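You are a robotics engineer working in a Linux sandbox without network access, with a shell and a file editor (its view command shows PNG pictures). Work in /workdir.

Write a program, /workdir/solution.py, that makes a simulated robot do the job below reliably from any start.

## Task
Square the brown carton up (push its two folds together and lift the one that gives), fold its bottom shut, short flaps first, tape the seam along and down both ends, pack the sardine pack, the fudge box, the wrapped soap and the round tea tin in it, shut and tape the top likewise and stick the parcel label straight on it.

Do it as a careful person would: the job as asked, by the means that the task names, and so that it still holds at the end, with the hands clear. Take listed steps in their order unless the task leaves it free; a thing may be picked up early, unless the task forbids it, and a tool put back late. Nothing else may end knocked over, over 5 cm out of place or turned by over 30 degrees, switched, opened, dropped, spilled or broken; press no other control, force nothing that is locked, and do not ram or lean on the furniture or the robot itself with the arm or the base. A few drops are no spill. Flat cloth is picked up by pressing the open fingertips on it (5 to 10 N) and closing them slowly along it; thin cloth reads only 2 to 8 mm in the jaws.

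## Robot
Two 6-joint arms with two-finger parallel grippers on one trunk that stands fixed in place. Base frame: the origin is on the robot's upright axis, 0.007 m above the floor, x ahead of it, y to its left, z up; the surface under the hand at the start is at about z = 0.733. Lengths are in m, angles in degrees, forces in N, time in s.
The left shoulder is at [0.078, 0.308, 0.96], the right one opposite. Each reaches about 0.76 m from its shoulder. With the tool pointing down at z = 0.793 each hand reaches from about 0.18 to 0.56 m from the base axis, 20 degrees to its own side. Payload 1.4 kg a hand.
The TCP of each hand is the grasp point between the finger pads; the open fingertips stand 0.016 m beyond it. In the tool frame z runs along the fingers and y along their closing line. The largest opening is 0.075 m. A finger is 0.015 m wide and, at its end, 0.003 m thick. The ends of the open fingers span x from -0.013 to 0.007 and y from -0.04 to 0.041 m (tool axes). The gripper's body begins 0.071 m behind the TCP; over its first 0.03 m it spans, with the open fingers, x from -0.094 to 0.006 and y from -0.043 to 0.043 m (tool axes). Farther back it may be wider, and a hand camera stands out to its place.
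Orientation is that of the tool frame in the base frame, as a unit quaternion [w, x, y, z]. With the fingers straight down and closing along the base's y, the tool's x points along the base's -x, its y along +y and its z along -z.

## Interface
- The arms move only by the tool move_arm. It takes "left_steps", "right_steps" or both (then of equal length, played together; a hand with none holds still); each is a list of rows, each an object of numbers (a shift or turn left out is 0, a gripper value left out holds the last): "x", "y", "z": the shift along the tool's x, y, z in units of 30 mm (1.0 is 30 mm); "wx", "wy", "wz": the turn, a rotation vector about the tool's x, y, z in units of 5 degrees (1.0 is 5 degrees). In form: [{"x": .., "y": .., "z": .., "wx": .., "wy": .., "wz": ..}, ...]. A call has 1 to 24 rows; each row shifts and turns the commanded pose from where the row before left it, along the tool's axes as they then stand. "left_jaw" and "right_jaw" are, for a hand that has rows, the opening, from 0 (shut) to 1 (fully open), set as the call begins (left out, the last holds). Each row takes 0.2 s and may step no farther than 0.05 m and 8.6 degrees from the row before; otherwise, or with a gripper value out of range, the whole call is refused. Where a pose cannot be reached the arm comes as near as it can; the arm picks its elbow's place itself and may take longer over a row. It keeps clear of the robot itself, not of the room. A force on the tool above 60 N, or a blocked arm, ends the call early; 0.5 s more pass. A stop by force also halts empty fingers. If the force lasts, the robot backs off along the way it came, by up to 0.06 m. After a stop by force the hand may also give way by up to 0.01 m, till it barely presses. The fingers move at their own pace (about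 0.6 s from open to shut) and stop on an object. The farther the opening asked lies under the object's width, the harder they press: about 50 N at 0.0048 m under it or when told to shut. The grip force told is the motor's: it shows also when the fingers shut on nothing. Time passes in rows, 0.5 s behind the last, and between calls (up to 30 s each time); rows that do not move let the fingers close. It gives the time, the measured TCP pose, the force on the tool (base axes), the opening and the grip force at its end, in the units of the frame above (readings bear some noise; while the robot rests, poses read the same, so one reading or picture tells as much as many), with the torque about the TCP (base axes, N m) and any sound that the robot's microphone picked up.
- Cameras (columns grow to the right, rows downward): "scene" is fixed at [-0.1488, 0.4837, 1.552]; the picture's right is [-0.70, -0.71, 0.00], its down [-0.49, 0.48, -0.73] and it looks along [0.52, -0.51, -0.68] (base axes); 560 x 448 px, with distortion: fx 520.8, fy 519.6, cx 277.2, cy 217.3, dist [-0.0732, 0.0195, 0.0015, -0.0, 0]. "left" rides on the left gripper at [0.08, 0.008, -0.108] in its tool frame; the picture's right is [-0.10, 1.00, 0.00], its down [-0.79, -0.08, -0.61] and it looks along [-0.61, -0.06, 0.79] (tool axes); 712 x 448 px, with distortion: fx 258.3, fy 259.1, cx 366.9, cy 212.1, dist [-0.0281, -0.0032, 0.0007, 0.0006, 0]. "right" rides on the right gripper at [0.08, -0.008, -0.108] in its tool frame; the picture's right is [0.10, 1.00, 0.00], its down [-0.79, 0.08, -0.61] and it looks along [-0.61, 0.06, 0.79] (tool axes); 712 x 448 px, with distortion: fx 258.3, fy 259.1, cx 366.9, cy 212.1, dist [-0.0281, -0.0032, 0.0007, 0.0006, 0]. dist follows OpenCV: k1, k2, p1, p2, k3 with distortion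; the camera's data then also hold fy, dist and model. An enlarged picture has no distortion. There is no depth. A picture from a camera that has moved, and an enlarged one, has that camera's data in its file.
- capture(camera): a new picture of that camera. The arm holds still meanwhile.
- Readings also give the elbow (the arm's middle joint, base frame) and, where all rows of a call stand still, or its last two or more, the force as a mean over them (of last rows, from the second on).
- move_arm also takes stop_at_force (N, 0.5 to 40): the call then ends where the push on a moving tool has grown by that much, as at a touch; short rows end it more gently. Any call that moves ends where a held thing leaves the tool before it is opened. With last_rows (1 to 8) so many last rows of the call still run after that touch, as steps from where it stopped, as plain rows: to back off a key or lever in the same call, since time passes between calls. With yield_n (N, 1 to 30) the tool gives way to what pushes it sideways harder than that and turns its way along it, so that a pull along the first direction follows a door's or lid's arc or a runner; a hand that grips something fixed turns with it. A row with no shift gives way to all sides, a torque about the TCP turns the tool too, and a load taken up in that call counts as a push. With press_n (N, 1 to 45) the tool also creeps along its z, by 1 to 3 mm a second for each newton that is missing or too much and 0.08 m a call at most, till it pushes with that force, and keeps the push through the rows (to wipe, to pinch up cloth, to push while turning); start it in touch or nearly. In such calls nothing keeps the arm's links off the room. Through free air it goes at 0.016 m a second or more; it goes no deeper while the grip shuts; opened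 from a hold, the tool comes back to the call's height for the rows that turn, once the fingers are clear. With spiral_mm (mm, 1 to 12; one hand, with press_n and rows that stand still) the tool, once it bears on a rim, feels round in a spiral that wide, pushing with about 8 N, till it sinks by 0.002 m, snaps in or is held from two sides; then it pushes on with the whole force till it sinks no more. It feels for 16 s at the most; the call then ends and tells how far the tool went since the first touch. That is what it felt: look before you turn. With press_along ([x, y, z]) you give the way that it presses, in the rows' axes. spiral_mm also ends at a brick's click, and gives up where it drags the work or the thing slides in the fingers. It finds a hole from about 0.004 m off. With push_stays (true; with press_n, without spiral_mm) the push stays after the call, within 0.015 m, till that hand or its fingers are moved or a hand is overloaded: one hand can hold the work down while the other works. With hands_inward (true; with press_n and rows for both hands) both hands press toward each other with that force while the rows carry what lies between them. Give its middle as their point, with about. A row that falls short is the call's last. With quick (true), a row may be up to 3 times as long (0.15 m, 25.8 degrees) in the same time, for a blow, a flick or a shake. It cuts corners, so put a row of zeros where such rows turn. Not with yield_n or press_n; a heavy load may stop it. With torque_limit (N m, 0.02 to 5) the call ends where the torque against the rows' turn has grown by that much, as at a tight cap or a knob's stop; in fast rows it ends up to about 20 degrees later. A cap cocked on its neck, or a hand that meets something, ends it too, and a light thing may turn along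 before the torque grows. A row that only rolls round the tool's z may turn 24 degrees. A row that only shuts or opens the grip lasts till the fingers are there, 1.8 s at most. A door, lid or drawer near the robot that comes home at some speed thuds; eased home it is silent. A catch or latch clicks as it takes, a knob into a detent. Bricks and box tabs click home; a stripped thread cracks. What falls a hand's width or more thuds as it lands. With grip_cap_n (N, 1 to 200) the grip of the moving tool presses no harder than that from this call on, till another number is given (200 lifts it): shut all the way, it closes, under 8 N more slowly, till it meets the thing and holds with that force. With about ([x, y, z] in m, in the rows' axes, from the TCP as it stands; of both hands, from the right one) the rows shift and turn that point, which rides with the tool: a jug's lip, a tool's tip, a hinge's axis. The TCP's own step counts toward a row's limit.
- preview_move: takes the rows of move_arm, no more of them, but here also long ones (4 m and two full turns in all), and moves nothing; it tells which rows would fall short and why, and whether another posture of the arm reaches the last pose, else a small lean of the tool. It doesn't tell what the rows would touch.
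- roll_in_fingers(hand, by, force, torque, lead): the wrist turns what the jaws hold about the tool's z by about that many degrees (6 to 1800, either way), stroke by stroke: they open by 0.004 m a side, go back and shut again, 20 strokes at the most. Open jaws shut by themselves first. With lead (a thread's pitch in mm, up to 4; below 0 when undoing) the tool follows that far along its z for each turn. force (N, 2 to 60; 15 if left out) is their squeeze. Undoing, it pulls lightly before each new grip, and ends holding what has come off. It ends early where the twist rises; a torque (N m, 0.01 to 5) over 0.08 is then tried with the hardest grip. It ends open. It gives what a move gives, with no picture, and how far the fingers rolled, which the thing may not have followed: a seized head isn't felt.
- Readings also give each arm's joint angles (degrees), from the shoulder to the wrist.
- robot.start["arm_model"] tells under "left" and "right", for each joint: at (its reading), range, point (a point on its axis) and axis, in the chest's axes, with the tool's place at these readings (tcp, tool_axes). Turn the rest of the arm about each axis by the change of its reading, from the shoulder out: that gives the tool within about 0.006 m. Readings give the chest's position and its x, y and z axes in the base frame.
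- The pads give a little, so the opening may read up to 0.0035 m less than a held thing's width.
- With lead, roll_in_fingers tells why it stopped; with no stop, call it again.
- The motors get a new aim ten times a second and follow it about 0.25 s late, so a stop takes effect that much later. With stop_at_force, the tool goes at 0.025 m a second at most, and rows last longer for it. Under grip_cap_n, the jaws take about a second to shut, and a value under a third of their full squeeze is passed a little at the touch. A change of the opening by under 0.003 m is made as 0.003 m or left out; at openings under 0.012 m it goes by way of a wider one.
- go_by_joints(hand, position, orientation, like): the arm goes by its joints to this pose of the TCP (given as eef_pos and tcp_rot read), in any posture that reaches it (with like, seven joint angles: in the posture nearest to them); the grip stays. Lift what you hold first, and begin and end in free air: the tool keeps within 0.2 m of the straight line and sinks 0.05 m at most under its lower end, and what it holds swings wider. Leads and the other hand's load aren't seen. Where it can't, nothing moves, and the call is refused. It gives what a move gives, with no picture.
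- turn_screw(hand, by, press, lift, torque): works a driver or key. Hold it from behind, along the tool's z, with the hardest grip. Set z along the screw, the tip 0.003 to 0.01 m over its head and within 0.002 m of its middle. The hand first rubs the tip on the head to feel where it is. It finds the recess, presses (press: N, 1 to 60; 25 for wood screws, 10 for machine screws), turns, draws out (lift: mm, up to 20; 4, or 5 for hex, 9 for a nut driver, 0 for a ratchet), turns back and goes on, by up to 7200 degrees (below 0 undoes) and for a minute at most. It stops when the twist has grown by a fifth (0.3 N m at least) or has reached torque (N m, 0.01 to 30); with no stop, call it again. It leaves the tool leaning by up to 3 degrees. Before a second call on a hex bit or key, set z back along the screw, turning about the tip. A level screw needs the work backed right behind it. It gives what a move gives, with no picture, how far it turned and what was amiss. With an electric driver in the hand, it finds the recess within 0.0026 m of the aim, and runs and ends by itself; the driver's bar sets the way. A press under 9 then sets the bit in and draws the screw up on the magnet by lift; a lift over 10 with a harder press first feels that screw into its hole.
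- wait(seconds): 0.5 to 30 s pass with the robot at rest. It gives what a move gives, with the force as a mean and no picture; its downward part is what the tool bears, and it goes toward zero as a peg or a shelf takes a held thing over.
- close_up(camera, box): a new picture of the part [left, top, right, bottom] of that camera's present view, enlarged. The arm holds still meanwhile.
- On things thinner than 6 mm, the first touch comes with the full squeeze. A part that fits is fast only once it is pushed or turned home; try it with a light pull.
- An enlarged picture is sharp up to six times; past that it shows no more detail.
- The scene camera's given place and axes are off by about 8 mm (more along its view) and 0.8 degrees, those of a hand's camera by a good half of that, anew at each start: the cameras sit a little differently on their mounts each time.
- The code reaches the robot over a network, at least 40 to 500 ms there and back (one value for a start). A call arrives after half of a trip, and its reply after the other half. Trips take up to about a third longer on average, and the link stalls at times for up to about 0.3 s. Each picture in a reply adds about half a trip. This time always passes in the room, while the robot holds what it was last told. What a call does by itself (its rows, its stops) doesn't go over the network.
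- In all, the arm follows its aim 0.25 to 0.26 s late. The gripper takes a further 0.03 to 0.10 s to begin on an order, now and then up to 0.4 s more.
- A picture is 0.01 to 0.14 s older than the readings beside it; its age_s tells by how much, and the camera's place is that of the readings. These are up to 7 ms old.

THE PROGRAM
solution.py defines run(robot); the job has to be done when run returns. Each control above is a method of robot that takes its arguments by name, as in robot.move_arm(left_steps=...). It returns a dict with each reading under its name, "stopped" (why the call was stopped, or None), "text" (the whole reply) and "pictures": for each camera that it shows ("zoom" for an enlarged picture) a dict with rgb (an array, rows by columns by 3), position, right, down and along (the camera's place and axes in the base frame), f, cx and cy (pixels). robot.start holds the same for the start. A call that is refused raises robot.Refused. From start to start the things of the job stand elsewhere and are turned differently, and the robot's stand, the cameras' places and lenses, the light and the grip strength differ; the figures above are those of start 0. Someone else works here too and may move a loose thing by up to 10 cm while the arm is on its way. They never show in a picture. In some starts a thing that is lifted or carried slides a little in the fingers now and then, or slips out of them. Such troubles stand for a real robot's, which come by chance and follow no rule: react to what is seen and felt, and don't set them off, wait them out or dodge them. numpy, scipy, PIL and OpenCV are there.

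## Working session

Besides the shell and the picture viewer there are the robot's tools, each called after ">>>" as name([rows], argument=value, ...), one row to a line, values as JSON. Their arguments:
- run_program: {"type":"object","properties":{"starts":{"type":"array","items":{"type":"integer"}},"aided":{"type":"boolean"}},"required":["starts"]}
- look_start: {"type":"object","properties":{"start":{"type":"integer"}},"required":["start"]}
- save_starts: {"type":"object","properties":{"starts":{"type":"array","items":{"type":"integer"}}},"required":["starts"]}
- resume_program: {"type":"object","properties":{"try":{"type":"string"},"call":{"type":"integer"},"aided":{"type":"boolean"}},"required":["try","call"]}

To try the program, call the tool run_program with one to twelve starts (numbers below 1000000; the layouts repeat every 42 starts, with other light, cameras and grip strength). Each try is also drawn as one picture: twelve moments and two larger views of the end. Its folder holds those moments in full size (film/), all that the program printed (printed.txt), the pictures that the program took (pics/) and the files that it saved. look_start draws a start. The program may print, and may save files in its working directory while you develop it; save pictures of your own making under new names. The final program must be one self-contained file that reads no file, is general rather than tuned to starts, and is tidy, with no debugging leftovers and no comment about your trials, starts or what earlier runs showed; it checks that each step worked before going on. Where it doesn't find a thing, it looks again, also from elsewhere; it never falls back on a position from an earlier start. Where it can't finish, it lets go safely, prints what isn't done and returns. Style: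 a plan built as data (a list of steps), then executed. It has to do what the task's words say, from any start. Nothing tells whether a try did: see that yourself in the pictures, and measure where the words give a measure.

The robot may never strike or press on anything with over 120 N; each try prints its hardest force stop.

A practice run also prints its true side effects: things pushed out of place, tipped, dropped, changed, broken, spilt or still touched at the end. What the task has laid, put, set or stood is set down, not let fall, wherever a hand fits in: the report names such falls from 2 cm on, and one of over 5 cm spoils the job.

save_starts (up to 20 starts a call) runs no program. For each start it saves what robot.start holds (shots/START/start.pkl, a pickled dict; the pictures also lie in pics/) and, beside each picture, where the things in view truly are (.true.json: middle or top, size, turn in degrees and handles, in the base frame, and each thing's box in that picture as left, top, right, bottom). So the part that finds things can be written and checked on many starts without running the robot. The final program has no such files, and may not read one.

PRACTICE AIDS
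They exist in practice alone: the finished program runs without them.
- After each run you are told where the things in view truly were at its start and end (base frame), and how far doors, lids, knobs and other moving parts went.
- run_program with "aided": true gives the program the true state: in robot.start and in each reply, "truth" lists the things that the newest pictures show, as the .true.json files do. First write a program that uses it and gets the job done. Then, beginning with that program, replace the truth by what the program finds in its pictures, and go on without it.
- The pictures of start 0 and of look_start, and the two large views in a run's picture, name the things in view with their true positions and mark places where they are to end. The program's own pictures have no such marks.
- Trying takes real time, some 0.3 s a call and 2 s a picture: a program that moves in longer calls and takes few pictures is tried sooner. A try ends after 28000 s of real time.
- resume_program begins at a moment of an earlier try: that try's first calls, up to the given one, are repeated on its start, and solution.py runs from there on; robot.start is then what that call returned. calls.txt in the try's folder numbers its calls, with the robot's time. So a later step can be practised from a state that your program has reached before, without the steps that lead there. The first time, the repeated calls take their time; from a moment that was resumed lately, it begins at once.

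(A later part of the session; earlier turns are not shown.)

```bash
cd /workdir && cat p/gunner.py p/mover.py
```

```text
from turner import *

# ---------------------------------------------------------------- handling the tape gun


def gun_grips(for_taping):
    """Tool poses on the gun's handle, and what each costs. For taping, the hand's camera has to be over the roll."""
    tilt, ahead = (grid(range(14, 30, 3), [1]) if for_taping else grid(range(-5, 36, 5), (1, -1))).T
    return pose(-0.004 * Z, rot(Y, -tilt) @ axes(-Z, ahead[:, None] * X)), ((tilt - 20) / (9 if for_taping else 40)) ** 2


def gun_hauls(gun):
    """The ways to handle a fallen gun, the best first: tool poses on it, its width there, the height to carry it at,
    the stance in which to let it go and the one that it ends in.

    If it stands, it is taken by its roll and tipped over. On its wrong side, it is stood up. Else it is dragged by its roller."""
    if abs(gun.pose[2, 2]) < 0.5:
        tilt, way = grid(range(-60, 61, 15), (1, -1)).T
        roll, pitch = max(GUN_STANCES, key=lambda stance: gun_stance(0, *stance)[2, :3] @ gun.pose[2, :3])
        grips = pose(ROLL * [1, 1, 0], axes(-gun.pose[2, :3] * [1, 1, 0], y=way[:, None] * Z) @ rot(Y, tilt)) @ pose(-0.028 * Z)
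        return [(grips, 0.056, 0.02, (roll / 2, pitch), (0, pitch))]
    yaw, tilt = grid((-20, 0, 20, 160, 180, 200), range(-44, 45, 22)).T
    drag = pose(R=rot(Z, yaw) @ axes(-Z * np.sign(gun.pose[2, 2]), y=Y) @ rot(Y, tilt)) @ pose(-0.006 * Z), 2 * ROLLER, 0.003
    if gun.pose[2, 2] > 0:
        return [(*drag, (0, 0), (0, 0))]
    return [(GUN_HOLD @ turn(X, 180) @ gun_grips(False)[0], 0.022, 0.06, GUN_STANCES[2], GUN_STANCES[2]), (*drag, (180, 0), (180, 0))]


class Gunner(Turner):
    """Moves the tape gun with the right hand, also from wherever it has fallen."""

    @property
    def gun(self):
        return self.things["tape gun"]

    def find_gun(self):
        self.things["tape gun"] = self.hunt("tape gun")

    def gun_amiss(self):
        """How far the gun lies from its place, and by how much it is turned."""
        return gap(*(gun.pose @ pose(GUN_MIDDLE) for gun in (self.gun, self.home["tape gun"])))

    def gun_places(self, steps):
        """Level frames for the gun, shifted and turned about its roll from where it belongs, and what each costs for lack of room."""
        gun = self.home["tape gun"]
        roll = apply(gun.pose, ROLL)
        places = pose(roll + steps * [1, 1, 0], rot(Z, steps[:, 2])) @ pose(-roll)
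        return places @ gun.pose @ GUN_HOLD, self.crowding(places, shape("tape gun", gun), self.solids("tape gun"), 0.03, 0.03)

    def gun_cost(self, errand):
        """What it costs to take the gun by its handle for an errand. That is of no use unless it lies on its proper side."""
        return self.pick_plan("right", errand)[0] if self.gun.pose[2, 2] > 0.5 else np.inf

    def haul_plan(self, grips, width, rise, let_go, ends):
        """The best way to bring the gun nearer to its place with one of these grips, the jaws' opening for it, and the gun's pose after it."""
        gun, others = self.gun, self.solids("tape gun")
        steps = grid(np.arange(-0.25, 0.11, 0.05), np.arange(-0.15, 0.16, 0.05), range(-100, 101, 20))
        spots = pose((apply(gun.pose, ROLL) + steps) * [1, 1, 0], rot(Z, heading(gun.pose[:3, 0]) + steps[:, 2]))
        goals, rests, flat = (spots @ gun_stance(self.table, *stance) for stance in (let_go, ends, (0, 0)))
        costs = sum(gap(flat @ part, self.home["tape gun"].pose @ part)[0] for part in (pose(), GUN_HOLD, pose(HANDLE))) / 0.15
        for poses in (blend(gun.pose, goals, 0.33), blend(gun.pose, goals, 0.67), rests):
            costs += 0.2 * self.crowding(poses @ inv(gun.pose), shape("tape gun", gun), others, 0.03, 0.06)
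        n, k, lean = grid(np.argsort(costs)[:150], range(len(grips)), (0, -14, 14)).astype(int).T
        first, last, opening = gun.pose @ grips[k] @ turn(X, lean), goals[n] @ grips[k], min(OPEN, width + 0.03)
        carried = [first, *(pose(rise * Z) @ blend(first, last, part) for part in (0, 0.5, 1)), last, last @ pose(-0.07 * Z)]
        stages = [Stage(pose(0.05 * Z) @ first @ pose(-0.025 * Z), opening, self.solids())] + [Stage(poses, opening, others) for poses in carried]
        choice = self.choose("right", stages, 0.5 * (costs[n] - costs.min()) + np.abs(lean) / 10 + 1 + first[:, 2, 2])
        return choice, opening, rests[n[choice.index]]

    def haul_gun(self):
        """Bring a fallen gun one step nearer to lying as it should."""
        gun = self.gun
        for grips, width, rise, let_go, ends in gun_hauls(gun):
            choice, opening, rest = self.haul_plan(grips, width, rise, let_go, ends)
            log("   haul", width, let_go, why(choice), mm(apply(rest, ROLL)), heading(rest[:3, 0]))  #D
            if choice.cost < 1.5 * FAIR:
                break
        self.make_way(choice)
        self.come_to([choice], [opening])
        if self.close_look("right", "tape gun"):
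            self.seize("right", "tape gun", self.gun.pose @ inv(gun.pose) @ choice.poses[1], width, SQUEEZE["tape gun"])
            self.load["right"] = Load(weight=GUN_WEIGHT * (rise > 0.01), middle=apply(inv(choice.poses[1]) @ gun.pose, GUN_MIDDLE))
            self.move({"right": choice.poses[2:5]}, 0.07)
            self.move({"right": choice.poses[5]}, GENTLY)
            self.release("right", opening)
            self.things["tape gun"] = Thing(rest)
            self.move({"right": choice.poses[6]}, GENTLY)
            self.lookout("right", apply(rest, GUN_MIDDLE), 0.4, -1)
            self.close_look("right", "tape gun")

    def move_gun(self, errand):
        """Lay the gun at one of the errand's goals. If it has fallen so that its handle is of no use, haul it round first."""
        for _ in range(5):
            if self.gun_cost(errand) < 2 * FAIR:
                break
            self.haul_gun()
        self.put(self.take(errand, ["right"]), errand)
        self.close_look("right", "tape gun")

    def take_gun(self, errand):
        """Take the gun for an errand. If the wrist cannot do so where it lies, lay it more handily first."""
        for most in (FAIR, DOABLE, DOABLE):
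            if self.gun_cost(errand) < most:
                break
            steps = grid(np.arange(-0.12, 0.05, 0.02), np.arange(0, 0.13, 0.02), range(-10, 51, 10))
            goals, costs = self.gun_places(steps)
            costs += self.rate("right", [Stage(goals @ errand.grips[errand.prefer.argmin()], OPEN, self.solids("tape gun"))], stay=0)
            costs += np.linalg.norm(steps / [0.15, 0.15, 90], axis=1)
            best = np.argsort(costs)[:20]
            self.move_gun(Errand("tape gun", *gun_grips(False), goals[best], costs[best] - costs.min()))
        self.take(errand, ["right"])

    def return_gun(self, attempt):
        """Lay the gun back where it belongs; by way of another grip, if the wrist cannot do so with this one."""
        steps = grid(np.arange(-0.12, 0.05, 0.01), np.arange(-0.02, 0.13, 0.01), range(-15, 51, 5))
        goals, costs = self.gun_places(steps)
        amiss = np.linalg.norm(steps / [0.028, 0.028, 17], axis=1)
        near = Errand("tape gun", *gun_grips(False), goals, costs - costs.min() + np.minimum(amiss, 1) ** 2 + 2 * (amiss > 1) + 0.1 * amiss)
        if self.load["right"].name:
            self.check_held("right")
            self.put("right", near)
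            self.close_look("right", "tape gun")
        for again in (True, True, False):
            far, turned = self.gun_amiss()
            log("   gun is off by", mm(far), turned)  #D
            if far < 0.035 and turned < 21:
                return
            if again:
                self.move_gun(near._replace(goals=goals[amiss < 1], costs=amiss[amiss < 1] ** 2))
        raise Failed("the tape gun is not back in its place")
from handler import *

# ---------------------------------------------------------------- picking and placing the goods

SQUEEZE = {"sardine pack": 12, "fudge box": 8.4, "wrapped soap": 11, "tea tin": 13, "tape gun": 200}

# Where the jaws take the gun's handle, in the gun's frame.
GUN_HOLD = pose([-0.186, 0.031, 0])

# A thing to be moved: the grips that will do and the level frames where it may end, each with their costs;
# the height to come down from; and the solids that hem the hand in there, which has to be put up with.
Errand = namedtuple("Errand", "name grips prefer goals costs rise fence", defaults=(None, None, 0.06, []))


def level_frames(name, thing):
    """Frames where a thing is held, with z up and y along a way in which the jaws may close on it; and its half sizes in them."""
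    if name == "tape gun":
        return (thing.pose @ GUN_HOLD)[None], np.array([0.06, 0.011, 0.029])
    solid = shape(name, thing)[0]
    up = int(np.abs(solid.pose[2, :3]).argmax())
    across, along = sorted(set(range(3)) - {up}, key=lambda k: solid.half[k])
    yaws = np.arange(0, 360, 20) if solid.sides > 4 and up == 2 else heading(solid.pose[:3, along]) + np.array([0, 180])
    return pose(solid.pose[:3, 3], rot(Z, yaws)), solid.half[[along, across, up]]


def grips_on(half):
    """Tool poses in the level frame of a thing with these half sizes, and what each costs."""
    tilt, off = grid(range(-48, 49, 6), (0, -0.25, 0.25) if half[0] > 0.03 else [0]).T
    turns = rot(Y, 180 + tilt)
    height = np.maximum(half[2] - 0.022, 0.005 - half[2] + 0.008 * np.abs(turns[:, 2]).sum(1))
    return tip_at(np.outer(off * half[0], X) + np.outer(height, Z) + 0.008 * turns[:, :, 2], turns), (tilt / 45) ** 2 + np.abs(off)


class Mover(Handler):
    """Moves the goods from place to place."""

    def close_look(self, side, name):
        """Find a thing afresh in a hand's camera and the scene's. Gives whether it lies about where it was."""
        thing = self.things[name]
        views = self.look((side, "scene"), corners(shape(name, thing)).mean(0) + 0.15 * grid((-1, 1), (-1, 1), [0]))
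        seen = self.find_near(name, views)
        peek("seen", self, name, views, seen)  #D
        if seen.score < SEEN:
            self.things[name] = self.hunt(name)
            return False
        slip = offset(views[0].eye, seen.fit.eyes[0])
        near = apply(views[0].eye @ inv(nudge(0.6 * slip)) @ inv(views[0].eye), seen.thing.pose[:3, 3])
        self.things[name] = seen.thing._replace(pose=pose(np.r_[near[:2], seen.thing.pose[2, 3]], seen.thing.pose[:3, :3]))
        return astray(name, thing, seen.thing) < 0.012

    def pick_plan(self, side, errand):
        """The best way for a hand to take a thing so that it can also put it at one of the goals, if there are any.

        The hand may lean to the side, but not for a frail thing, which would be wedged and crushed."""
        name, grips, prefer = errand[:3]
        frames, half = level_frames(name, self.things[name])
        if errand.goals is not None:
            pairs = (errand.goals @ grips[:, None]).reshape(-1, 4, 4)
            placing = self.rate(side, self.put_stages(errand, pairs, 2 * half[1]), np.add.outer(prefer, errand.costs).ravel(), 0, 3)
            prefer = np.minimum(placing.reshape(len(grips), -1).min(1), 99) - bool(errand.fence) * min(placing.min(), DOABLE)
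        lean, twist = grid((0, -9, 9) if SQUEEZE[name] > 10 else [0], (0, -8, 8) if name == "tape gun" else [0]).T
        leans = pose(np.outer(0.0006 * np.abs(lean), Z), rot(Z, twist) @ rot(X, lean))
        poses = ((frames @ leans[:, None]).reshape(-1, 4, 4) @ grips[:, None]).reshape(-1, 4, 4)
        prefer = np.add.outer(prefer, np.repeat(np.abs(lean) / 6 + np.abs(twist) / 10, len(frames))).ravel()
        opening = min(OPEN, 2 * half[1] + 0.024)
        choice = self.choose(side, [Stage(pose(0.045 * Z) @ poses @ pose(-0.025 * Z), opening, self.solids()), Stage(poses, opening, self.solids(name))], prefer)
        return choice.cost, choice, grips[choice.index // (len(leans) * len(frames))], frames[choice.index % len(frames)], opening

    def put_stages(self, errand, poses, width):
        return [Stage(pose(up * Z) @ poses, width + 0.008, errand.fence or self.solids(errand.name)) for up in (errand.rise, errand.rise / 2, 0)]

    def push_free(self, name):
        """Push a good that the jaws cannot get round to where there is more room. Gives whether that could be done."""
        solids, ways = shape(name, self.things[name]), rot(Z, np.arange(0, 360, 20)) @ X

        def plan(n):
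            line = [*solids[0].pose[:2, 3], self.table + 0.013] - np.outer(np.arange(0, 0.09, 0.002), ways[n])
            behind = tip_at(line[(distance(line, solids[0]) > 0.014).argmax()], ANY_TURN)
            stages = [Stage(pose(0.02 * Z) @ behind @ pose(-0.03 * Z), 0, self.solids()), Stage(behind, 0, self.solids()),
                      Stage(pose(0.064 * ways[n]) @ behind, 0, self.solids(name))]
            choice = cheapest(self.choose(side, stages, 1 + ANY_TURN[:, 2, 2]) for side in SIDES)
            return choice.cost, choice

        choice = cheapest_of(self.crowding(pose(0.05 * ways), solids, self.solids(name), 0.055, 0.03), plan, 8)[1]
        log("   push", name, why(choice), mm(choice.poses[2][:3, 3] - choice.poses[1][:3, 3]))  #D
        if choice.cost > 1.5 * FAIR:
            return False
        self.make_way(choice)
        self.come_to([choice])
        self.creep({choice.side: choice.poses[1]}, 0.004, 2, 4, speed=0.04)
        self.move({choice.side: choice.poses[2]}, GENTLY)
        self.move({choice.side: self.drawn_back(choice.side, choice.poses[2], 0.07)}, 0.06)
        self.close_look(choice.side, name)
        return True

    def seize(self, side, name, goal, width, squeeze):
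        """Lower the open jaws round a thing, and close them on it."""
        self.creep({side: pose(0.034 * Z) @ goal}, 0.002, 2, speed=0.08)
        self.creep({side: goal}, 0.003, 3, 4, speed=0.035)
        if np.linalg.norm(self.lag(side) / [0.016, 0.016, 0.008]) > 1:
            log("   lag", mm(self.lag(side)), self.effort(side).round(), mm(self.point(side) - self.table * Z))  #D
            raise Failed(f"the fingers met something on their way to the {name}")
        if abs(self.grip(side, 0, squeeze) - width) > 0.011:
            raise Failed(f"the jaws missed the {name}")
        log("   gripped", name, mm(self.opening(side)), mm(width), self.reply[side + "_gripper_force"])  #D

    def take(self, errand, sides=SIDES):
        """Pick a thing up with the hand that is best for the errand. Gives that hand."""
        name = errand.name
        for left in range(5)[::-1]:
            cost, choice, grip, frame, opening = cheapest(self.pick_plan(side, errand) for side in sides)
            log("   pick", name, why(choice))  #D
            if cost > 1.5 * FAIR and sides == SIDES and left > 2 and self.push_free(name):
                continue
            side = choice.side
            self.make_way(choice)
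            self.come_to([choice], [opening])
            if self.close_look(side, name):
                break
        else:
            raise Failed(f"the {name} does not stay where it was seen")
        frames, half = level_frames(name, self.things[name])
        found = frames[gap(frames, frame)[1].argmin()]
        goal = found @ inv(frame) @ choice.poses[1]
        self.seize(side, name, goal, 2 * half[1], SQUEEZE[name])
        self.hold(side, name, self.things[name]._replace(pose=inv(found @ grip) @ self.things[name].pose), grip)
        self.move({side: self.drawn_back(side, goal, 0.07)}, 0.06)
        log("   lifted", mm(self.opening(side)), self.reply[side + "_gripper_force"])  #D
        self.check_held(side)
        return side

    def put_plan(self, side, errand):
        return self.choose(side, self.put_stages(errand, errand.goals @ self.load[side].grip, self.opening(side)), errand.costs)

    def put(self, side, errand):
        """Set what the hand holds down at the best of the errand's goals."""
        choice, width = self.put_plan(side, errand), self.opening(side)
        log("   put", errand.name, why(choice), mm(errand.goals[choice.index][:3, 3]))  #D
        self.make_way(choice)
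        self.come_to([choice], [None])
        for up in (*np.linspace(errand.rise, 0.016, int(errand.rise / 0.035) + 1)[1:], 0):
            if up:
                self.creep({side: pose(up * Z) @ choice.poses[2]}, 0.003, 2, 4, {side: Z}, speed=0.06)
            else:
                self.move({side: choice.poses[2]}, GENTLY, push={side: -2.5 * Z})
            log("     down", mm(up), mm(self.lag(side)), self.effort(side).round())  #D
            if self.lag(side)[2] < (-0.008 if up else -0.015) - 0.0015 * self.load[side].weight or self.opening(side) < 0.012:
                self.move({side: choice.poses[0]}, 0.08)
                raise Failed(f"the {errand.name} did not get down to its place")
        self.release(side, width + 0.011)
        self.creep({side: choice.poses[1::-1]}, 0.012, 3, 6, speed=0.08, grip_cap_n=200)

    def free_spots(self, name, thing, keep_off=(), handy=1.0, but=None):
        """Level frames for a thing on the table, the best first, and what each costs for lack of room and for being unhandy for the right arm."""
        half = level_frames(name, thing)[1]
        x, y, yaw = grid(np.arange(0.2, 0.6, 0.025), np.arange(-0.6, 0.45, 0.025), range(0, 180, 45)).T
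        spots = pose(np.c_[x, y, np.full(len(x), self.table + half[2])], rot(Z, yaw))
        left, right = (np.hypot(x - SHOULDER[side][0], y - SHOULDER[side][1]) for side in SIDES)
        own = left if thing.pose[1, 3] > -0.1 else right
        cost = self.crowding(spots, [Solid(pose(), half)], self.solids(name, but) + list(keep_off), 0.055, 0.01) + 2 * np.hypot(x - thing.pose[0, 3], y - thing.pose[1, 3])
        cost += handy * np.clip((right - 0.42) / 0.04, 0, 1.5) ** 2 + (np.maximum(0, np.abs(own - 0.34) - 0.1) / 0.03) ** 2 + (np.maximum(0, 0.28 - x) / 0.03) ** 2
        best = np.argsort(cost)[:200]
        spots = np.array([spots[best], spots[best] @ turn(Z, 180)])
        taking = self.rate("right", [Stage(spots @ pose((0.025 - half[2]) * Z, rot(Y, 162)), OPEN, self.solids(name, but, *["carton"] * lying(self.carton)))], stay=0)
        cost = cost[best] + handy * np.minimum(taking.reshape(2, -1).min(0) / FAIR, 1)
        best = np.argsort(cost)[:30]
        return np.concatenate(spots[:, best]), np.tile(cost[best], 2)

    def setting_down(self, name, thing, keep_off=(), handy=1.0):
        """The errand of setting a good on a free spot."""
        spots, costs = self.free_spots(name, thing, keep_off, handy)
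        return Errand(name, *grips_on(level_frames(name, thing)[1]), spots, costs - costs[0])

    def shift_aside(self, name, keep_off=(), handy=1.0):
        errand = self.setting_down(name, self.things[name], keep_off, handy)
        if keep_off and gap(errand.goals[0], self.things[name].pose)[0] < 0.012:
            return
        side = self.take(errand)
        self.put(side, errand)
        self.close_look(side, name)
        self.step_back()

    def make_room(self, zone, *keep_off):
        """Move the goods that reach into a solid out of it."""
        for name in GOODS:
            balls = balls_round(shape(name, self.things[name]), pose())
            if (distance(balls[:, :3], zone) < balls[:, 3]).any():
                self.shift_aside(name, [solid._replace(half=np.subtract(solid.half, 0.02)) for solid in (zone, *keep_off)])
```

```bash
cd /workdir && cat p/handler.py p/planner.py
```

```text
from survey import *

# ---------------------------------------------------------------- keeping track of the things, picking and placing

FAIR, DOABLE = 3.0, 9.0
GUN_WEIGHT = 5.0


def ground(T, table):
    """The level frame on the table under a pose, with x along its heading."""
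    return pose([*T[:2, 3], table], rot(Z, heading(T[:3, 0])))


def lying(carton):
    return bool(abs(carton.pose[2, 2]) < 0.7)


def resting(carton, table):
    """The carton, let down or raised till it touches the table."""
    return carton._replace(pose=pose((table - corners(shape("carton", carton))[:, 2].min()) * Z) @ carton.pose)


def astray(name, one, other):
    """How far a thing in one state sticks out of where it is in the other."""
    first, second = (shape(name, thing) for thing in (one, other))
    points = np.concatenate([corners([s]) if s.sides == 4 else apply(s.pose, np.r_[np.eye(3), -np.eye(3)] * s.half) for s in first])
    return np.min([distance(points, solid) for solid in second], 0).max()


def cheapest_of(first_costs, plan, most=120):
    """Make plans in the order of their first costs for as long as that may pay. Gives the least sum of costs and its plan."""
    best = np.inf, None
    for n in np.argsort(first_costs)[:most]:
        if first_costs[n] + 0.5 < best[0]:
            cost, made = plan(n)
            best = cheapest([best, (first_costs[n] + cost, made)])
    return best


class Handler(Surveyor):
    """Keeps track of the things, which may be moved meanwhile, and of what the hands hold."""

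    def __init__(self, robot):
        super().__init__(robot)
        self.shut, self.packed = set(), {}

    @property
    def carton(self):
        return self.things["carton"]

    def find_near(self, name, views):
        """The best sighting of a loose thing where it was, or else round about."""
        thing, blockers = self.things[name], self.blockers(name)
        seen = refit(name, views, thing, blockers, form=np.full(len(thing.form), 0.02))
        if seen.score < SURE:
            area = np.repeat(thing.pose[:2, 3], 2) + [-0.16, 0.16, -0.16, 0.16]
            ways = [way._replace(form=thing.form) for way in stances(name, self.table)]
            seen = max(seen, search(name, views, ways, area, blockers, lift=0.003, form=np.full(len(thing.form), 0.02)), key=lambda s: s.score + 0.08 * (s is seen))
        return seen

    def review(self):
        """Look over the bench, and note which of the loose things have been moved."""
        names = (self.things.keys() & self.home.keys()) - {"carton", "leaflet", *self.packed}
        views = self.look() if names else []
        for name in names:
            seen = self.find_near(name, views)
            if seen.score > SURE and astray(name, seen.thing, self.things[name]) > 0.012:
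                peek("seen", self, name, views, seen)  #D
                self.things[name] = seen.thing

    def hold(self, side, name, thing, grip):
        """From now on the thing, given in the tool's frame, rides with the hand."""
        self.things.pop(name, None)
        weight, middle = (GUN_WEIGHT, apply(thing.pose, GUN_MIDDLE)) if name == "tape gun" else (0.8 * (name in GOODS), TIP)
        self.load[side] = Load(balls_round(shape(name, thing), pose()), weight, middle, TIP, name, thing, grip)

    def check_held(self, side):
        """See that the hand still has its thing, and how that sits in the jaws by now."""
        load, hand = self.load[side], self.hand(side)
        if self.opening(side) < 0.012:
            raise Failed(f"the {load.name} slipped out of the jaws")

        def slid(v, frame=hand):
            return load.thing._replace(pose=frame @ nudge(v) @ load.thing.pose)

        views = self.look(around=corners(shape(load.name, slid(np.zeros(6)))))
        result = fit(views, lambda v: shape(load.name, slid(v)), np.zeros(6), [0.006, 0.002, 0.006, 0.02, 0.15, 0.02], self.blockers(load.name), 0.006)
        peek("fit", load.name, views, result.eyes, shape(load.name, slid(result.values)), result.match)  #D
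        log("   held", load.name, result.match, result.count, mm(result.values[:3]), np.degrees(result.values[3:]).round(), peek("held", load.name, slid(result.values)))  #D
        if result.match > 0.4:
            self.hold(side, load.name, slid(result.values, pose()), load.grip @ inv(nudge(result.values)))

    def unload(self, side):
        load = self.load[side]
        if load.name:
            self.things[load.name] = load.thing._replace(pose=self.hand(side) @ load.thing.pose)
        self.load[side] = Load()

    def release(self, side, opening):
        """Let go, and open wider if the thing has turned and is wedged in the jaws."""
        self.unload(side)
        self.ease(side)
        for wider in (0, 0.007, 0.014):
            self.grip(side, opening + wider)
            log("   released", mm(self.opening(side)), self.reply[side + "_gripper_force"]) if wider or self.reply[side + "_gripper_force"] > 0.8 else None  #D
            if self.reply[side + "_gripper_force"] < 1.5:
                break

    def make_way(self, choice, solids=()):
        """Take the other hand away if it is near where this one is to go, or where these solids will be."""
        other, Q = OTHER[choice.side], self.arms[choice.side].inverse(choice.poses)[0]
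        passed = np.vstack([self.arms[choice.side].balls(Q, HAND_ENDS)[0].reshape(-1, 3), *[corners([solid]) for solid in solids]])
        if self.nearness(other, self.joints(other), passed) < 0.2:
            self.lookout(other, choice.poses[-1][:3, 3], 0.5, 0.42, passed)

    def fit_carton(self, views, guess, play):
        """Fit the carton, and try other angles for each flap that doesn't show clearly where it should."""
        options = dict(blockers=self.blockers("carton"), lift=0.002, tilt=1.0)
        seen = refit("carton", views, guess, form=play, **options)
        for n, hinge in enumerate(HINGES[1:], 1):
            if play[n] > 5 and seen.fit.proof[3 + n] < 28 and seen.score > SEEN:
                others = [refit("carton", views, bent(seen.thing, {hinge: a}), shift=0.003, twist=1, form=np.where(np.arange(9) == n, 15, 2),
                                spans=(20, 8, 4), **options) for a in range(0, 97, 24)]
                seen = max([seen] + others, key=lambda s: s.fit.proof.sum() + 7 * (s is seen))
        return seen

    def watch(self, *guesses, free=SIDES):
        """Look at the carton, and take the best fit from these guesses of its state. The free hands may move to see more."""
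        guesses = guesses or [self.carton]
        middle = guesses[0].pose[:3, 3]
        plays = [0.2 if end in self.shut else 4 * 2 ** (up * guesses[0].pose[2, 2]) for end, up in ENDS.items()]
        play = np.r_[1 if self.shut else 8, np.repeat(plays, 4)]
        for attempt in range(3):
            for side in free if attempt else ():
                self.lookout(side, middle, 0.3 + 0.12 * attempt, 0.3 - 0.1 * attempt)
            views = self.look(around=None if attempt else middle + 1.2 * (corners(shape("carton", guesses[0])) - middle))
            found = [self.fit_carton(views, guess, play) for guess in guesses]
            for guess in guesses if max(seen.score for seen in found) < 0.55 else ():
                way = guess._replace(pose=inv(ground(guess.pose, 0)) @ guess.pose)
                yaws = heading(guess.pose[:3, 0]) + np.arange(-80, 81, 10)
                for place in likely_places(views, shape("carton", way), np.repeat(middle[:2], 2) + [-0.2, 0.2, -0.2, 0.2], yaws, 3):
                    found.append(self.fit_carton(views, way._replace(pose=place @ way.pose), play))
            seen = max(found, key=lambda s: s.score + 0.03 * (s is found[0]))
            peek("seen", self, "carton", views, seen)  #D
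            if seen.score > 0.5 - 0.05 * attempt:
                self.things["carton"] = seen.thing
                return seen.thing
        raise Failed("the carton is not as it should be")

    def find_carton(self):
        """Find the carton, on whichever face it has come to rest and however far it is open."""
        stiff = flap_angles(self.carton, SHORT, "bottom").min() > 60
        ways = grid([90], (0, 90, 180, 270)) if stiff else grid((2, 25, 50, 75, 100), (90, 180))
        guesses = [bent(self.carton, {"corner": corner})._replace(pose=ground(self.carton.pose, 0) @ turn(X, roll)) for corner, roll in ways]
        return self.watch(*[resting(guess, self.table) for guess in [self.carton] + guesses])

    def check_still(self, carton, within=0.012):
        """With the hands about to touch it: see that the carton is where it was."""
        far, turned = gap(self.watch(carton, free=()).pose, carton.pose)
        if far > within or turned > 5:
            raise Failed("the carton was moved")

    def step_back(self, *sides):
        for side in sides or SIDES:
            self.lookout(side, self.carton.pose[:3, 3])

    def crowding(self, places, solids, others, room, overhang):
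        """What it costs to move solids by each of these poses: for nearness to the others and to the rim of the free table."""
        balls = balls_round(solids, pose())
        centres = carry(places, balls)
        near = np.min([(distance(centres, solid) - balls[:, 3]).min(-1) for solid in others], 0)
        outward = unit(np.roll(self.free, -1, 0) - self.free)[:, ::-1] * [1, -1]
        beyond = (centres[..., :2] @ outward.T - (outward * self.free).sum(1)).max((-1, -2))
        return 6 * np.maximum(0, 1 - near / room) ** 2 + 20 * (near < 0) + 5 * (near < room / 4) + (np.maximum(0, beyond) / overhang) ** 2

    def come_to(self, choices, openings=(0.0, 0.0), most=DOABLE):
        """Take each hand through free air to the first pose of its choice, and settle it there."""
        for choice in choices:
            if choice.cost > most:
                raise Failed(f"the {choice.side} hand lacks reach or room")
        for choice, opening in zip(choices, openings):
            self.go(choice.side, choice.poses[0], opening)
        self.creep({choice.side: choice.poses[0] for choice in choices}, tries=2)
from rig import *

# ---------------------------------------------------------------- planning moves

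# One moment of a move: a pose for each candidate, the jaws' opening, the solids to keep off,
# those that the fingertips may touch, balls that cover what is held, and the other arm's joints.
Stage = namedtuple("Stage", "poses opening solids touched held other", defaults=((), np.zeros((0, 4)), None))
Choice = namedtuple("Choice", "cost side poses index")

# A hand's tips, the corners of its body and its camera.
HAND_ENDS = np.vstack([[*TIP, 0], hand_parts(0)[2], hand_parts(0)[4][-1]])


def tool_turns():
    """An even spread of tool orientations, from level to straight down."""
    n = np.arange(160) + 0.5
    z = 0.05 - 1.05 * n / len(n)
    ways = np.c_[np.sqrt(1 - z * z) * np.cos(2.39996 * n), np.sqrt(1 - z * z) * np.sin(2.39996 * n), z]
    return (axes(ways, X)[:, None] @ rot(Z, np.arange(0, 360, 20))).reshape(-1, 3, 3)


ANY_TURN = tool_turns()


def tip_at(point, R):
    """Tool poses that put the fingertips at the point."""
    return pose(point - R @ TIP, R)


def balls_round(solids, frame):
    """Balls that roughly cover solids, in the given frame."""
    balls = []
    for solid in moved(inv(frame), solids):
        r = max(min(solid.half), 0.008)
        inside = np.maximum(np.array(solid.half) - r, 0) * (1 if solid.sides == 4 else 0.8)
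        centres = grid(*[np.linspace(-h, h, int(2 * h / (r + 0.025)) + 2) if h > 0.005 else [0] for h in inside])
        balls.append(np.c_[apply(solid.pose, centres), np.full(len(centres), r)])
    return np.concatenate(balls)


def viewpoints(side, target, distances, elevations):
    """Tool poses whose camera sees the target just beyond the fingertips."""
    far, around, down, roll = grid(distances, range(0, 360, 15), elevations, range(0, 360, 20)).T
    looking = rot(Z, around) @ rot(Y, down + 90)
    return pose(target - far[:, None] * looking[:, :, 2], looking @ rot(Z, roll) @ rot(X, -18)) @ inv(MOUNT[side])


def stacked(stages):
    return np.array(np.broadcast_arrays(*[np.reshape(stage.poses, (-1, 4, 4)) for stage in stages]))


def cheapest(choices):
    return min(choices, key=lambda choice: choice[0])


class Planner(Rig):
    """Knows where the things are, and finds postures and ways that keep off them."""

    def __init__(self, robot):
        super().__init__(robot)
        self.table, self.things = 0.74, {}

    def solids(self, *but):
        return [solid for name, thing in self.things.items() if name not in but for solid in shape(name, thing)]

    def cramp(self, side, Q, stage, room=None):
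        """How much each ball of the arm lacks of its clearance at each joint vector: 0 for nothing, 1 at a touch.

        The robot keeps clear of itself by its readings, so there has to be room by those, too."""
        hand = np.vstack(hand_parts(stage.opening) + [stage.held])
        (centres, radii), as_read = self.arms[side].balls(Q, hand), AS_READ[side].balls(Q - self.arms[side].offsets, hand)[0]
        behind = np.ones(len(radii))
        behind[:len(hand)] = np.r_[TIP[2] - hand[:len(hand) - len(stage.held), 2], np.full(len(stage.held), 0.009)]
        want = np.clip(0.3 * behind, 0.004, 0.022) if room is None else np.full(len(radii), room)
        firm = (behind > 0.01) | (room is not None)
        lack = np.maximum(1 - (centres[..., 2] - radii - self.table - 1.5 * (room or 0)) / want, 0) * firm
        lack = np.maximum(lack, 1.2 - (off_trunk(as_read, radii) - 0.4 * (room or 0) - self.wariness) / 0.024)
        flat = centres.reshape(-1, len(radii), 3)
        middles = flat.mean(0)
        sweep = np.linalg.norm(flat - middles, axis=2).max(0) + radii + want
        for solids, counted in ((stage.solids, True), (stage.touched, firm)):
            for solid in solids:
                near = np.flatnonzero((distance(middles, solid) < sweep) & counted)
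                if len(near):
                    lack[..., near] = np.maximum(lack[..., near], 1 - (distance(centres[..., near, :], solid) - radii[near]) / want[near])
        big = np.flatnonzero((radii > 0.0075) | (behind < 0.005))
        own = big[big < len(hand)]
        upper = carry(self.arms[side].frames(Q)[1], np.outer([0, 0.06, 0.12, 0.18], [0, 0, 1, 0]))
        for others, size in ((upper, 0.045), (SHOULDER[side] + POLE, 0.062)):
            apart = np.linalg.norm(centres[..., own, None, :] - others[..., None, :, :], axis=-1).min(-1) - radii[own] - size
            lack[..., own] = np.maximum(lack[..., own], 1.5 - (apart - self.wariness) / 0.03)
        if stage.other is not None:
            other = OTHER[side]
            theirs = np.vstack(hand_parts(self.opening(other)) + [self.load[other].balls])
            for mine, arm, q in ((centres, self.arms[other], stage.other), (as_read, AS_READ[other], stage.other - self.arms[other].offsets)):
                others, sizes = arm.balls(q, theirs)
                mine, others = mine[..., big, :], np.vstack([others, SHOULDER[other] + POLE])
                reach, sizes = (r + 0.008 * (r > 0.033) for r in (radii[big], np.r_[sizes, [0.056] * len(POLE)]))
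                apart = np.sqrt(np.maximum((mine ** 2).sum(-1)[..., None] + (others ** 2).sum(-1) - 2 * mine @ others.T, 0))
                lack[..., big] = np.maximum(lack[..., big], 1 - ((apart - sizes).min(-1) - reach - self.wariness) / (0.03 + min(room or 0, 0.03)))
        return lack

    def rate(self, side, stages, prefer=0.0, stay=0.01, slack=np.inf):
        """What each candidate costs in reach and clearance; those that cannot come within slack of the best get no cost."""
        Q, margin = self.arms[side].inverse(stacked(stages))
        margin = np.minimum(margin, 84 - np.degrees(np.abs(Q[..., 4]))).min(0)
        cost = prefer + 2 * np.maximum(0, 1 - margin / 20) ** 2 + (12 - margin) * (margin < 2) + stay * ((Q[0] - self.aim[side]) ** 2).sum(-1)
        cost = cost + 10 * (np.abs(np.diff(Q, axis=0)) > 2.2).any((0, 2))
        order, total = np.argsort(cost), np.full(len(cost), np.inf)
        for first in range(0, min(len(order), 1500), 150):
            batch = order[first:first + 150]
            if first and cost[batch[0]] > min(total.min() + slack, cost.min() + 10):
                break
            lack = np.array([self.cramp(side, q[batch], stage).max(-1) for q, stage in zip(Q, stages)])
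            total[batch] = cost[batch] + 4 * lack.max(0) ** 2
            if total[batch].min() == total.min():  #D
                n = total[batch].argmin()  #D
                self.why = (side, round(total.min(), 2), "margin", round(margin[batch[n]]), "lack", lack[:, n].round(1), "q", np.degrees(Q[0, batch[n]]).round())  #D
        return total

    def choose(self, side, stages, prefer=0.0, stay=0.01):
        """The candidate that is best within reach and clear of things at all stages."""
        total = self.rate(side, stages, prefer, stay, -0.2)
        WHYS[total.min()] = self.why  #D
        return Choice(total.min(), side, stacked(stages)[:, total.argmin()], total.argmin())

    def route(self, side, goal, stage):
        """Joint vectors, a row apart, along a smooth way to the goal that keeps off everything. A heavy load is kept low."""
        start, chance = self.aim[side], np.random.default_rng(int(10 * self.reply["time"]))

        def ways(bows, count):
            u = (0.5 - 0.5 * np.cos(np.linspace(0, math.pi, count)))[:, None]
            return start + u * (goal - start) + np.hstack([9 * u * (1 - u) ** 3, 16 * (u - u * u) ** 2, 9 * u ** 3 * (1 - u)]) @ bows

        ends = self.cramp(side, np.array([start, goal]), stage, 0.03)
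        ends = np.maximum(ends, np.minimum(0.3, ends.max(1, keepdims=True)))
        places = self.arms[side].forward(np.array([start, goal]))[:, :3, 3]

        def costs(bows):
            Q = ways(bows, 26)[:, 1:-1]
            passed = self.arms[side].forward(Q)[..., None, :3, 3] - places
            away, lofty = np.linalg.norm(passed, axis=-1), np.maximum(passed[..., 2].min(-1) - 0.06, 0).max(-1) * (self.load[side].weight > 2)
            lack = np.maximum(self.cramp(side, Q, stage, 0.03) - (ends * np.clip(1.1 - away[..., None] / 0.15, 0, 1)).max(-2), 0).max(-1)
            low = np.minimum(np.maximum(self.arms[side].limits()[0] + 0.1, [-3, -1.3, -1.2, -3, -1.3, -3]), np.minimum(start, goal))
            high = np.maximum(np.minimum(self.arms[side].limits()[1] - 0.1, [3, 3, 3, 3, 1.3, 3]), np.maximum(start, goal))
            beyond = np.maximum(0, np.maximum(low - Q, Q - high)).sum((1, 2))
            beyond += 10 * np.maximum(0, min(0.06, outreach(start), outreach(goal)) - outreach(Q)).sum(1)
            length = np.linalg.norm(np.diff(Q, axis=1) * [1, 1, 1, 0.5, 0.5, 0.3], axis=2).sum(1)
            return 5 * (lack ** 2).sum(1) + 20 * beyond + 3 * lofty, length, lack.max(1)

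        raised = np.array([[0, -0.3, 0, 0.3, 0, 0], [0, 0, -0.3, 0.3, 0, 0], [0, -0.3, -0.1, 0, 0, 0], [0, -0.3, 0.15, 0, 0, 0]])
        bows = np.concatenate([np.zeros((1, 3, 6))] + [raised[:, None] * np.array(shares)[:, None] * size for size in (0.4, 1, 1.8)
                                                       for shares in ((1, 0, 0), (0, 0, 1), (0.8, 0, 0.8))])
        for width in (0.3, 0.2, 0.4, 0.15, 0.3, 0.1, 0.15, 0.07, 0.05, 0.03):
            harm, length, worst = costs(bows)
            order = np.argsort(harm + length)
            best = bows[order[0]]
            if harm[order[0]] < 0.1:
                break
            noise = chance.normal(size=(50, 3, 6)) * width * chance.uniform(0.1, 1, (50, 3, 1))
            bows = np.concatenate([bows[order[:5]], bows[order[np.arange(50) % 5]] * chance.uniform(0.8, 1.1, (50, 1, 1)) + noise])
        if harm[order[0]] > 0.3:  #D
            log("   route", side, "harm", harm[order[0]], "worst", worst[order[0]], "ends", ends, "length", length[order[0]])  #D
        if worst[order[0]] > 0.9:
            raise Failed(f"the {side} arm has no free way")
        Q = ways(best, 100)
        far, turned = gap(self.arms[side].forward(Q[:-1]), self.arms[side].forward(Q[1:]))
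        rows = np.r_[0, np.cumsum(np.max([far / 0.04, turned / 7, np.abs(np.diff(Q, axis=0)).max(1) / 0.17], 0))]
        at = np.linspace(0, rows[-1], int(rows[-1]) + 2)[1:]
        return np.transpose([np.interp(np.r_[at[:-1], rows[-1] - min(0.3, 0.3 * rows[-1]), rows[-1]], rows, column) for column in Q.T])

    def go(self, side, goal, opening=None, but=()):
        """Take a hand through free air to a pose."""
        widest = max(self.opening(side), opening or 0)
        stage = Stage(goal, widest, self.solids(*but), (), self.load[side].balls, self.joints(OTHER[side]))
        self.bias[side] = np.zeros(6)
        self.play({side: self.route(side, self.arms[side].inverse(goal)[0], stage)}, jaws=None if opening is None else {side: opening})
        if not self.load[side].weight:
            self.learn_friction(side)

    def drawn_back(self, side, start, up):
        """A pose this much higher that the hand can go straight to."""
        steps = np.c_[grid((-0.06, -0.03, 0, 0.03, 0.06), (-0.06, -0.03, 0, 0.03, 0.06)), np.full(25, up)]
        stages = [Stage(pose(share * steps) @ start, self.opening(side), (), self.solids(), self.load[side].balls, self.joints(OTHER[side]))
                  for share in (0.3, 0.6, 1)]
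        return self.choose(side, stages, 5 * np.hypot(*steps[:, :2].T)).poses[-1]

    def nearness(self, side, Q, points):
        """How near the arm comes to the points, at one joint vector or many."""
        return KDTree(points).query(self.arms[side].balls(Q, HAND_ENDS)[0])[0].min(-1)

    def lookout(self, side, target, far=0.42, aside=0.3, keep_off=None):
        """Take a hand out of the other's way, and away from any points given, to where its camera sees the target."""
        poses = viewpoints(side, target, far * np.array([0.7, 0.85, 1, 1.15, 1.3]), (35, 45, 55, 65, 75))
        eyes = (poses @ MOUNT[side])[:, :3, 3] - target
        prefer = (30 * (np.linalg.norm(eyes, axis=1) - far) ** 2 + 4 * (unit(eyes)[:, 2] - 0.75) ** 2
                  + 60 * np.maximum(0, aside - SIGN[side] * (poses[:, 1, 3] - target[1])) ** 2
                  + 200 * np.maximum(0, self.table + 0.24 - poses[:, 2, 3]) ** 2 + 200 * np.maximum(0, 0.15 - poses[:, 0, 3]) ** 2)
        Q, margin = self.arms[side].inverse(poses)
        fair = margin > min(0, margin.max() - 5)
        poses, prefer = poses[fair], prefer[fair]
        parts = self.arms[side].balls(Q[fair], hand_parts(0)[3])[0] - target
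        prefer += np.maximum(0, 1 - np.linalg.norm(np.cross(parts, unit(self.scene["position"] - target)), axis=2) / 0.2).mean(1) * 3
        if keep_off is not None:
            prefer += (np.maximum(0, 0.2 - self.nearness(side, Q[fair], keep_off)) / 0.04) ** 2
        stage = Stage(poses, OPEN, self.solids(), (), self.load[side].balls, self.joints(OTHER[side]))
        self.go(side, self.choose(side, [stage], prefer, 0.03).poses[0])
```

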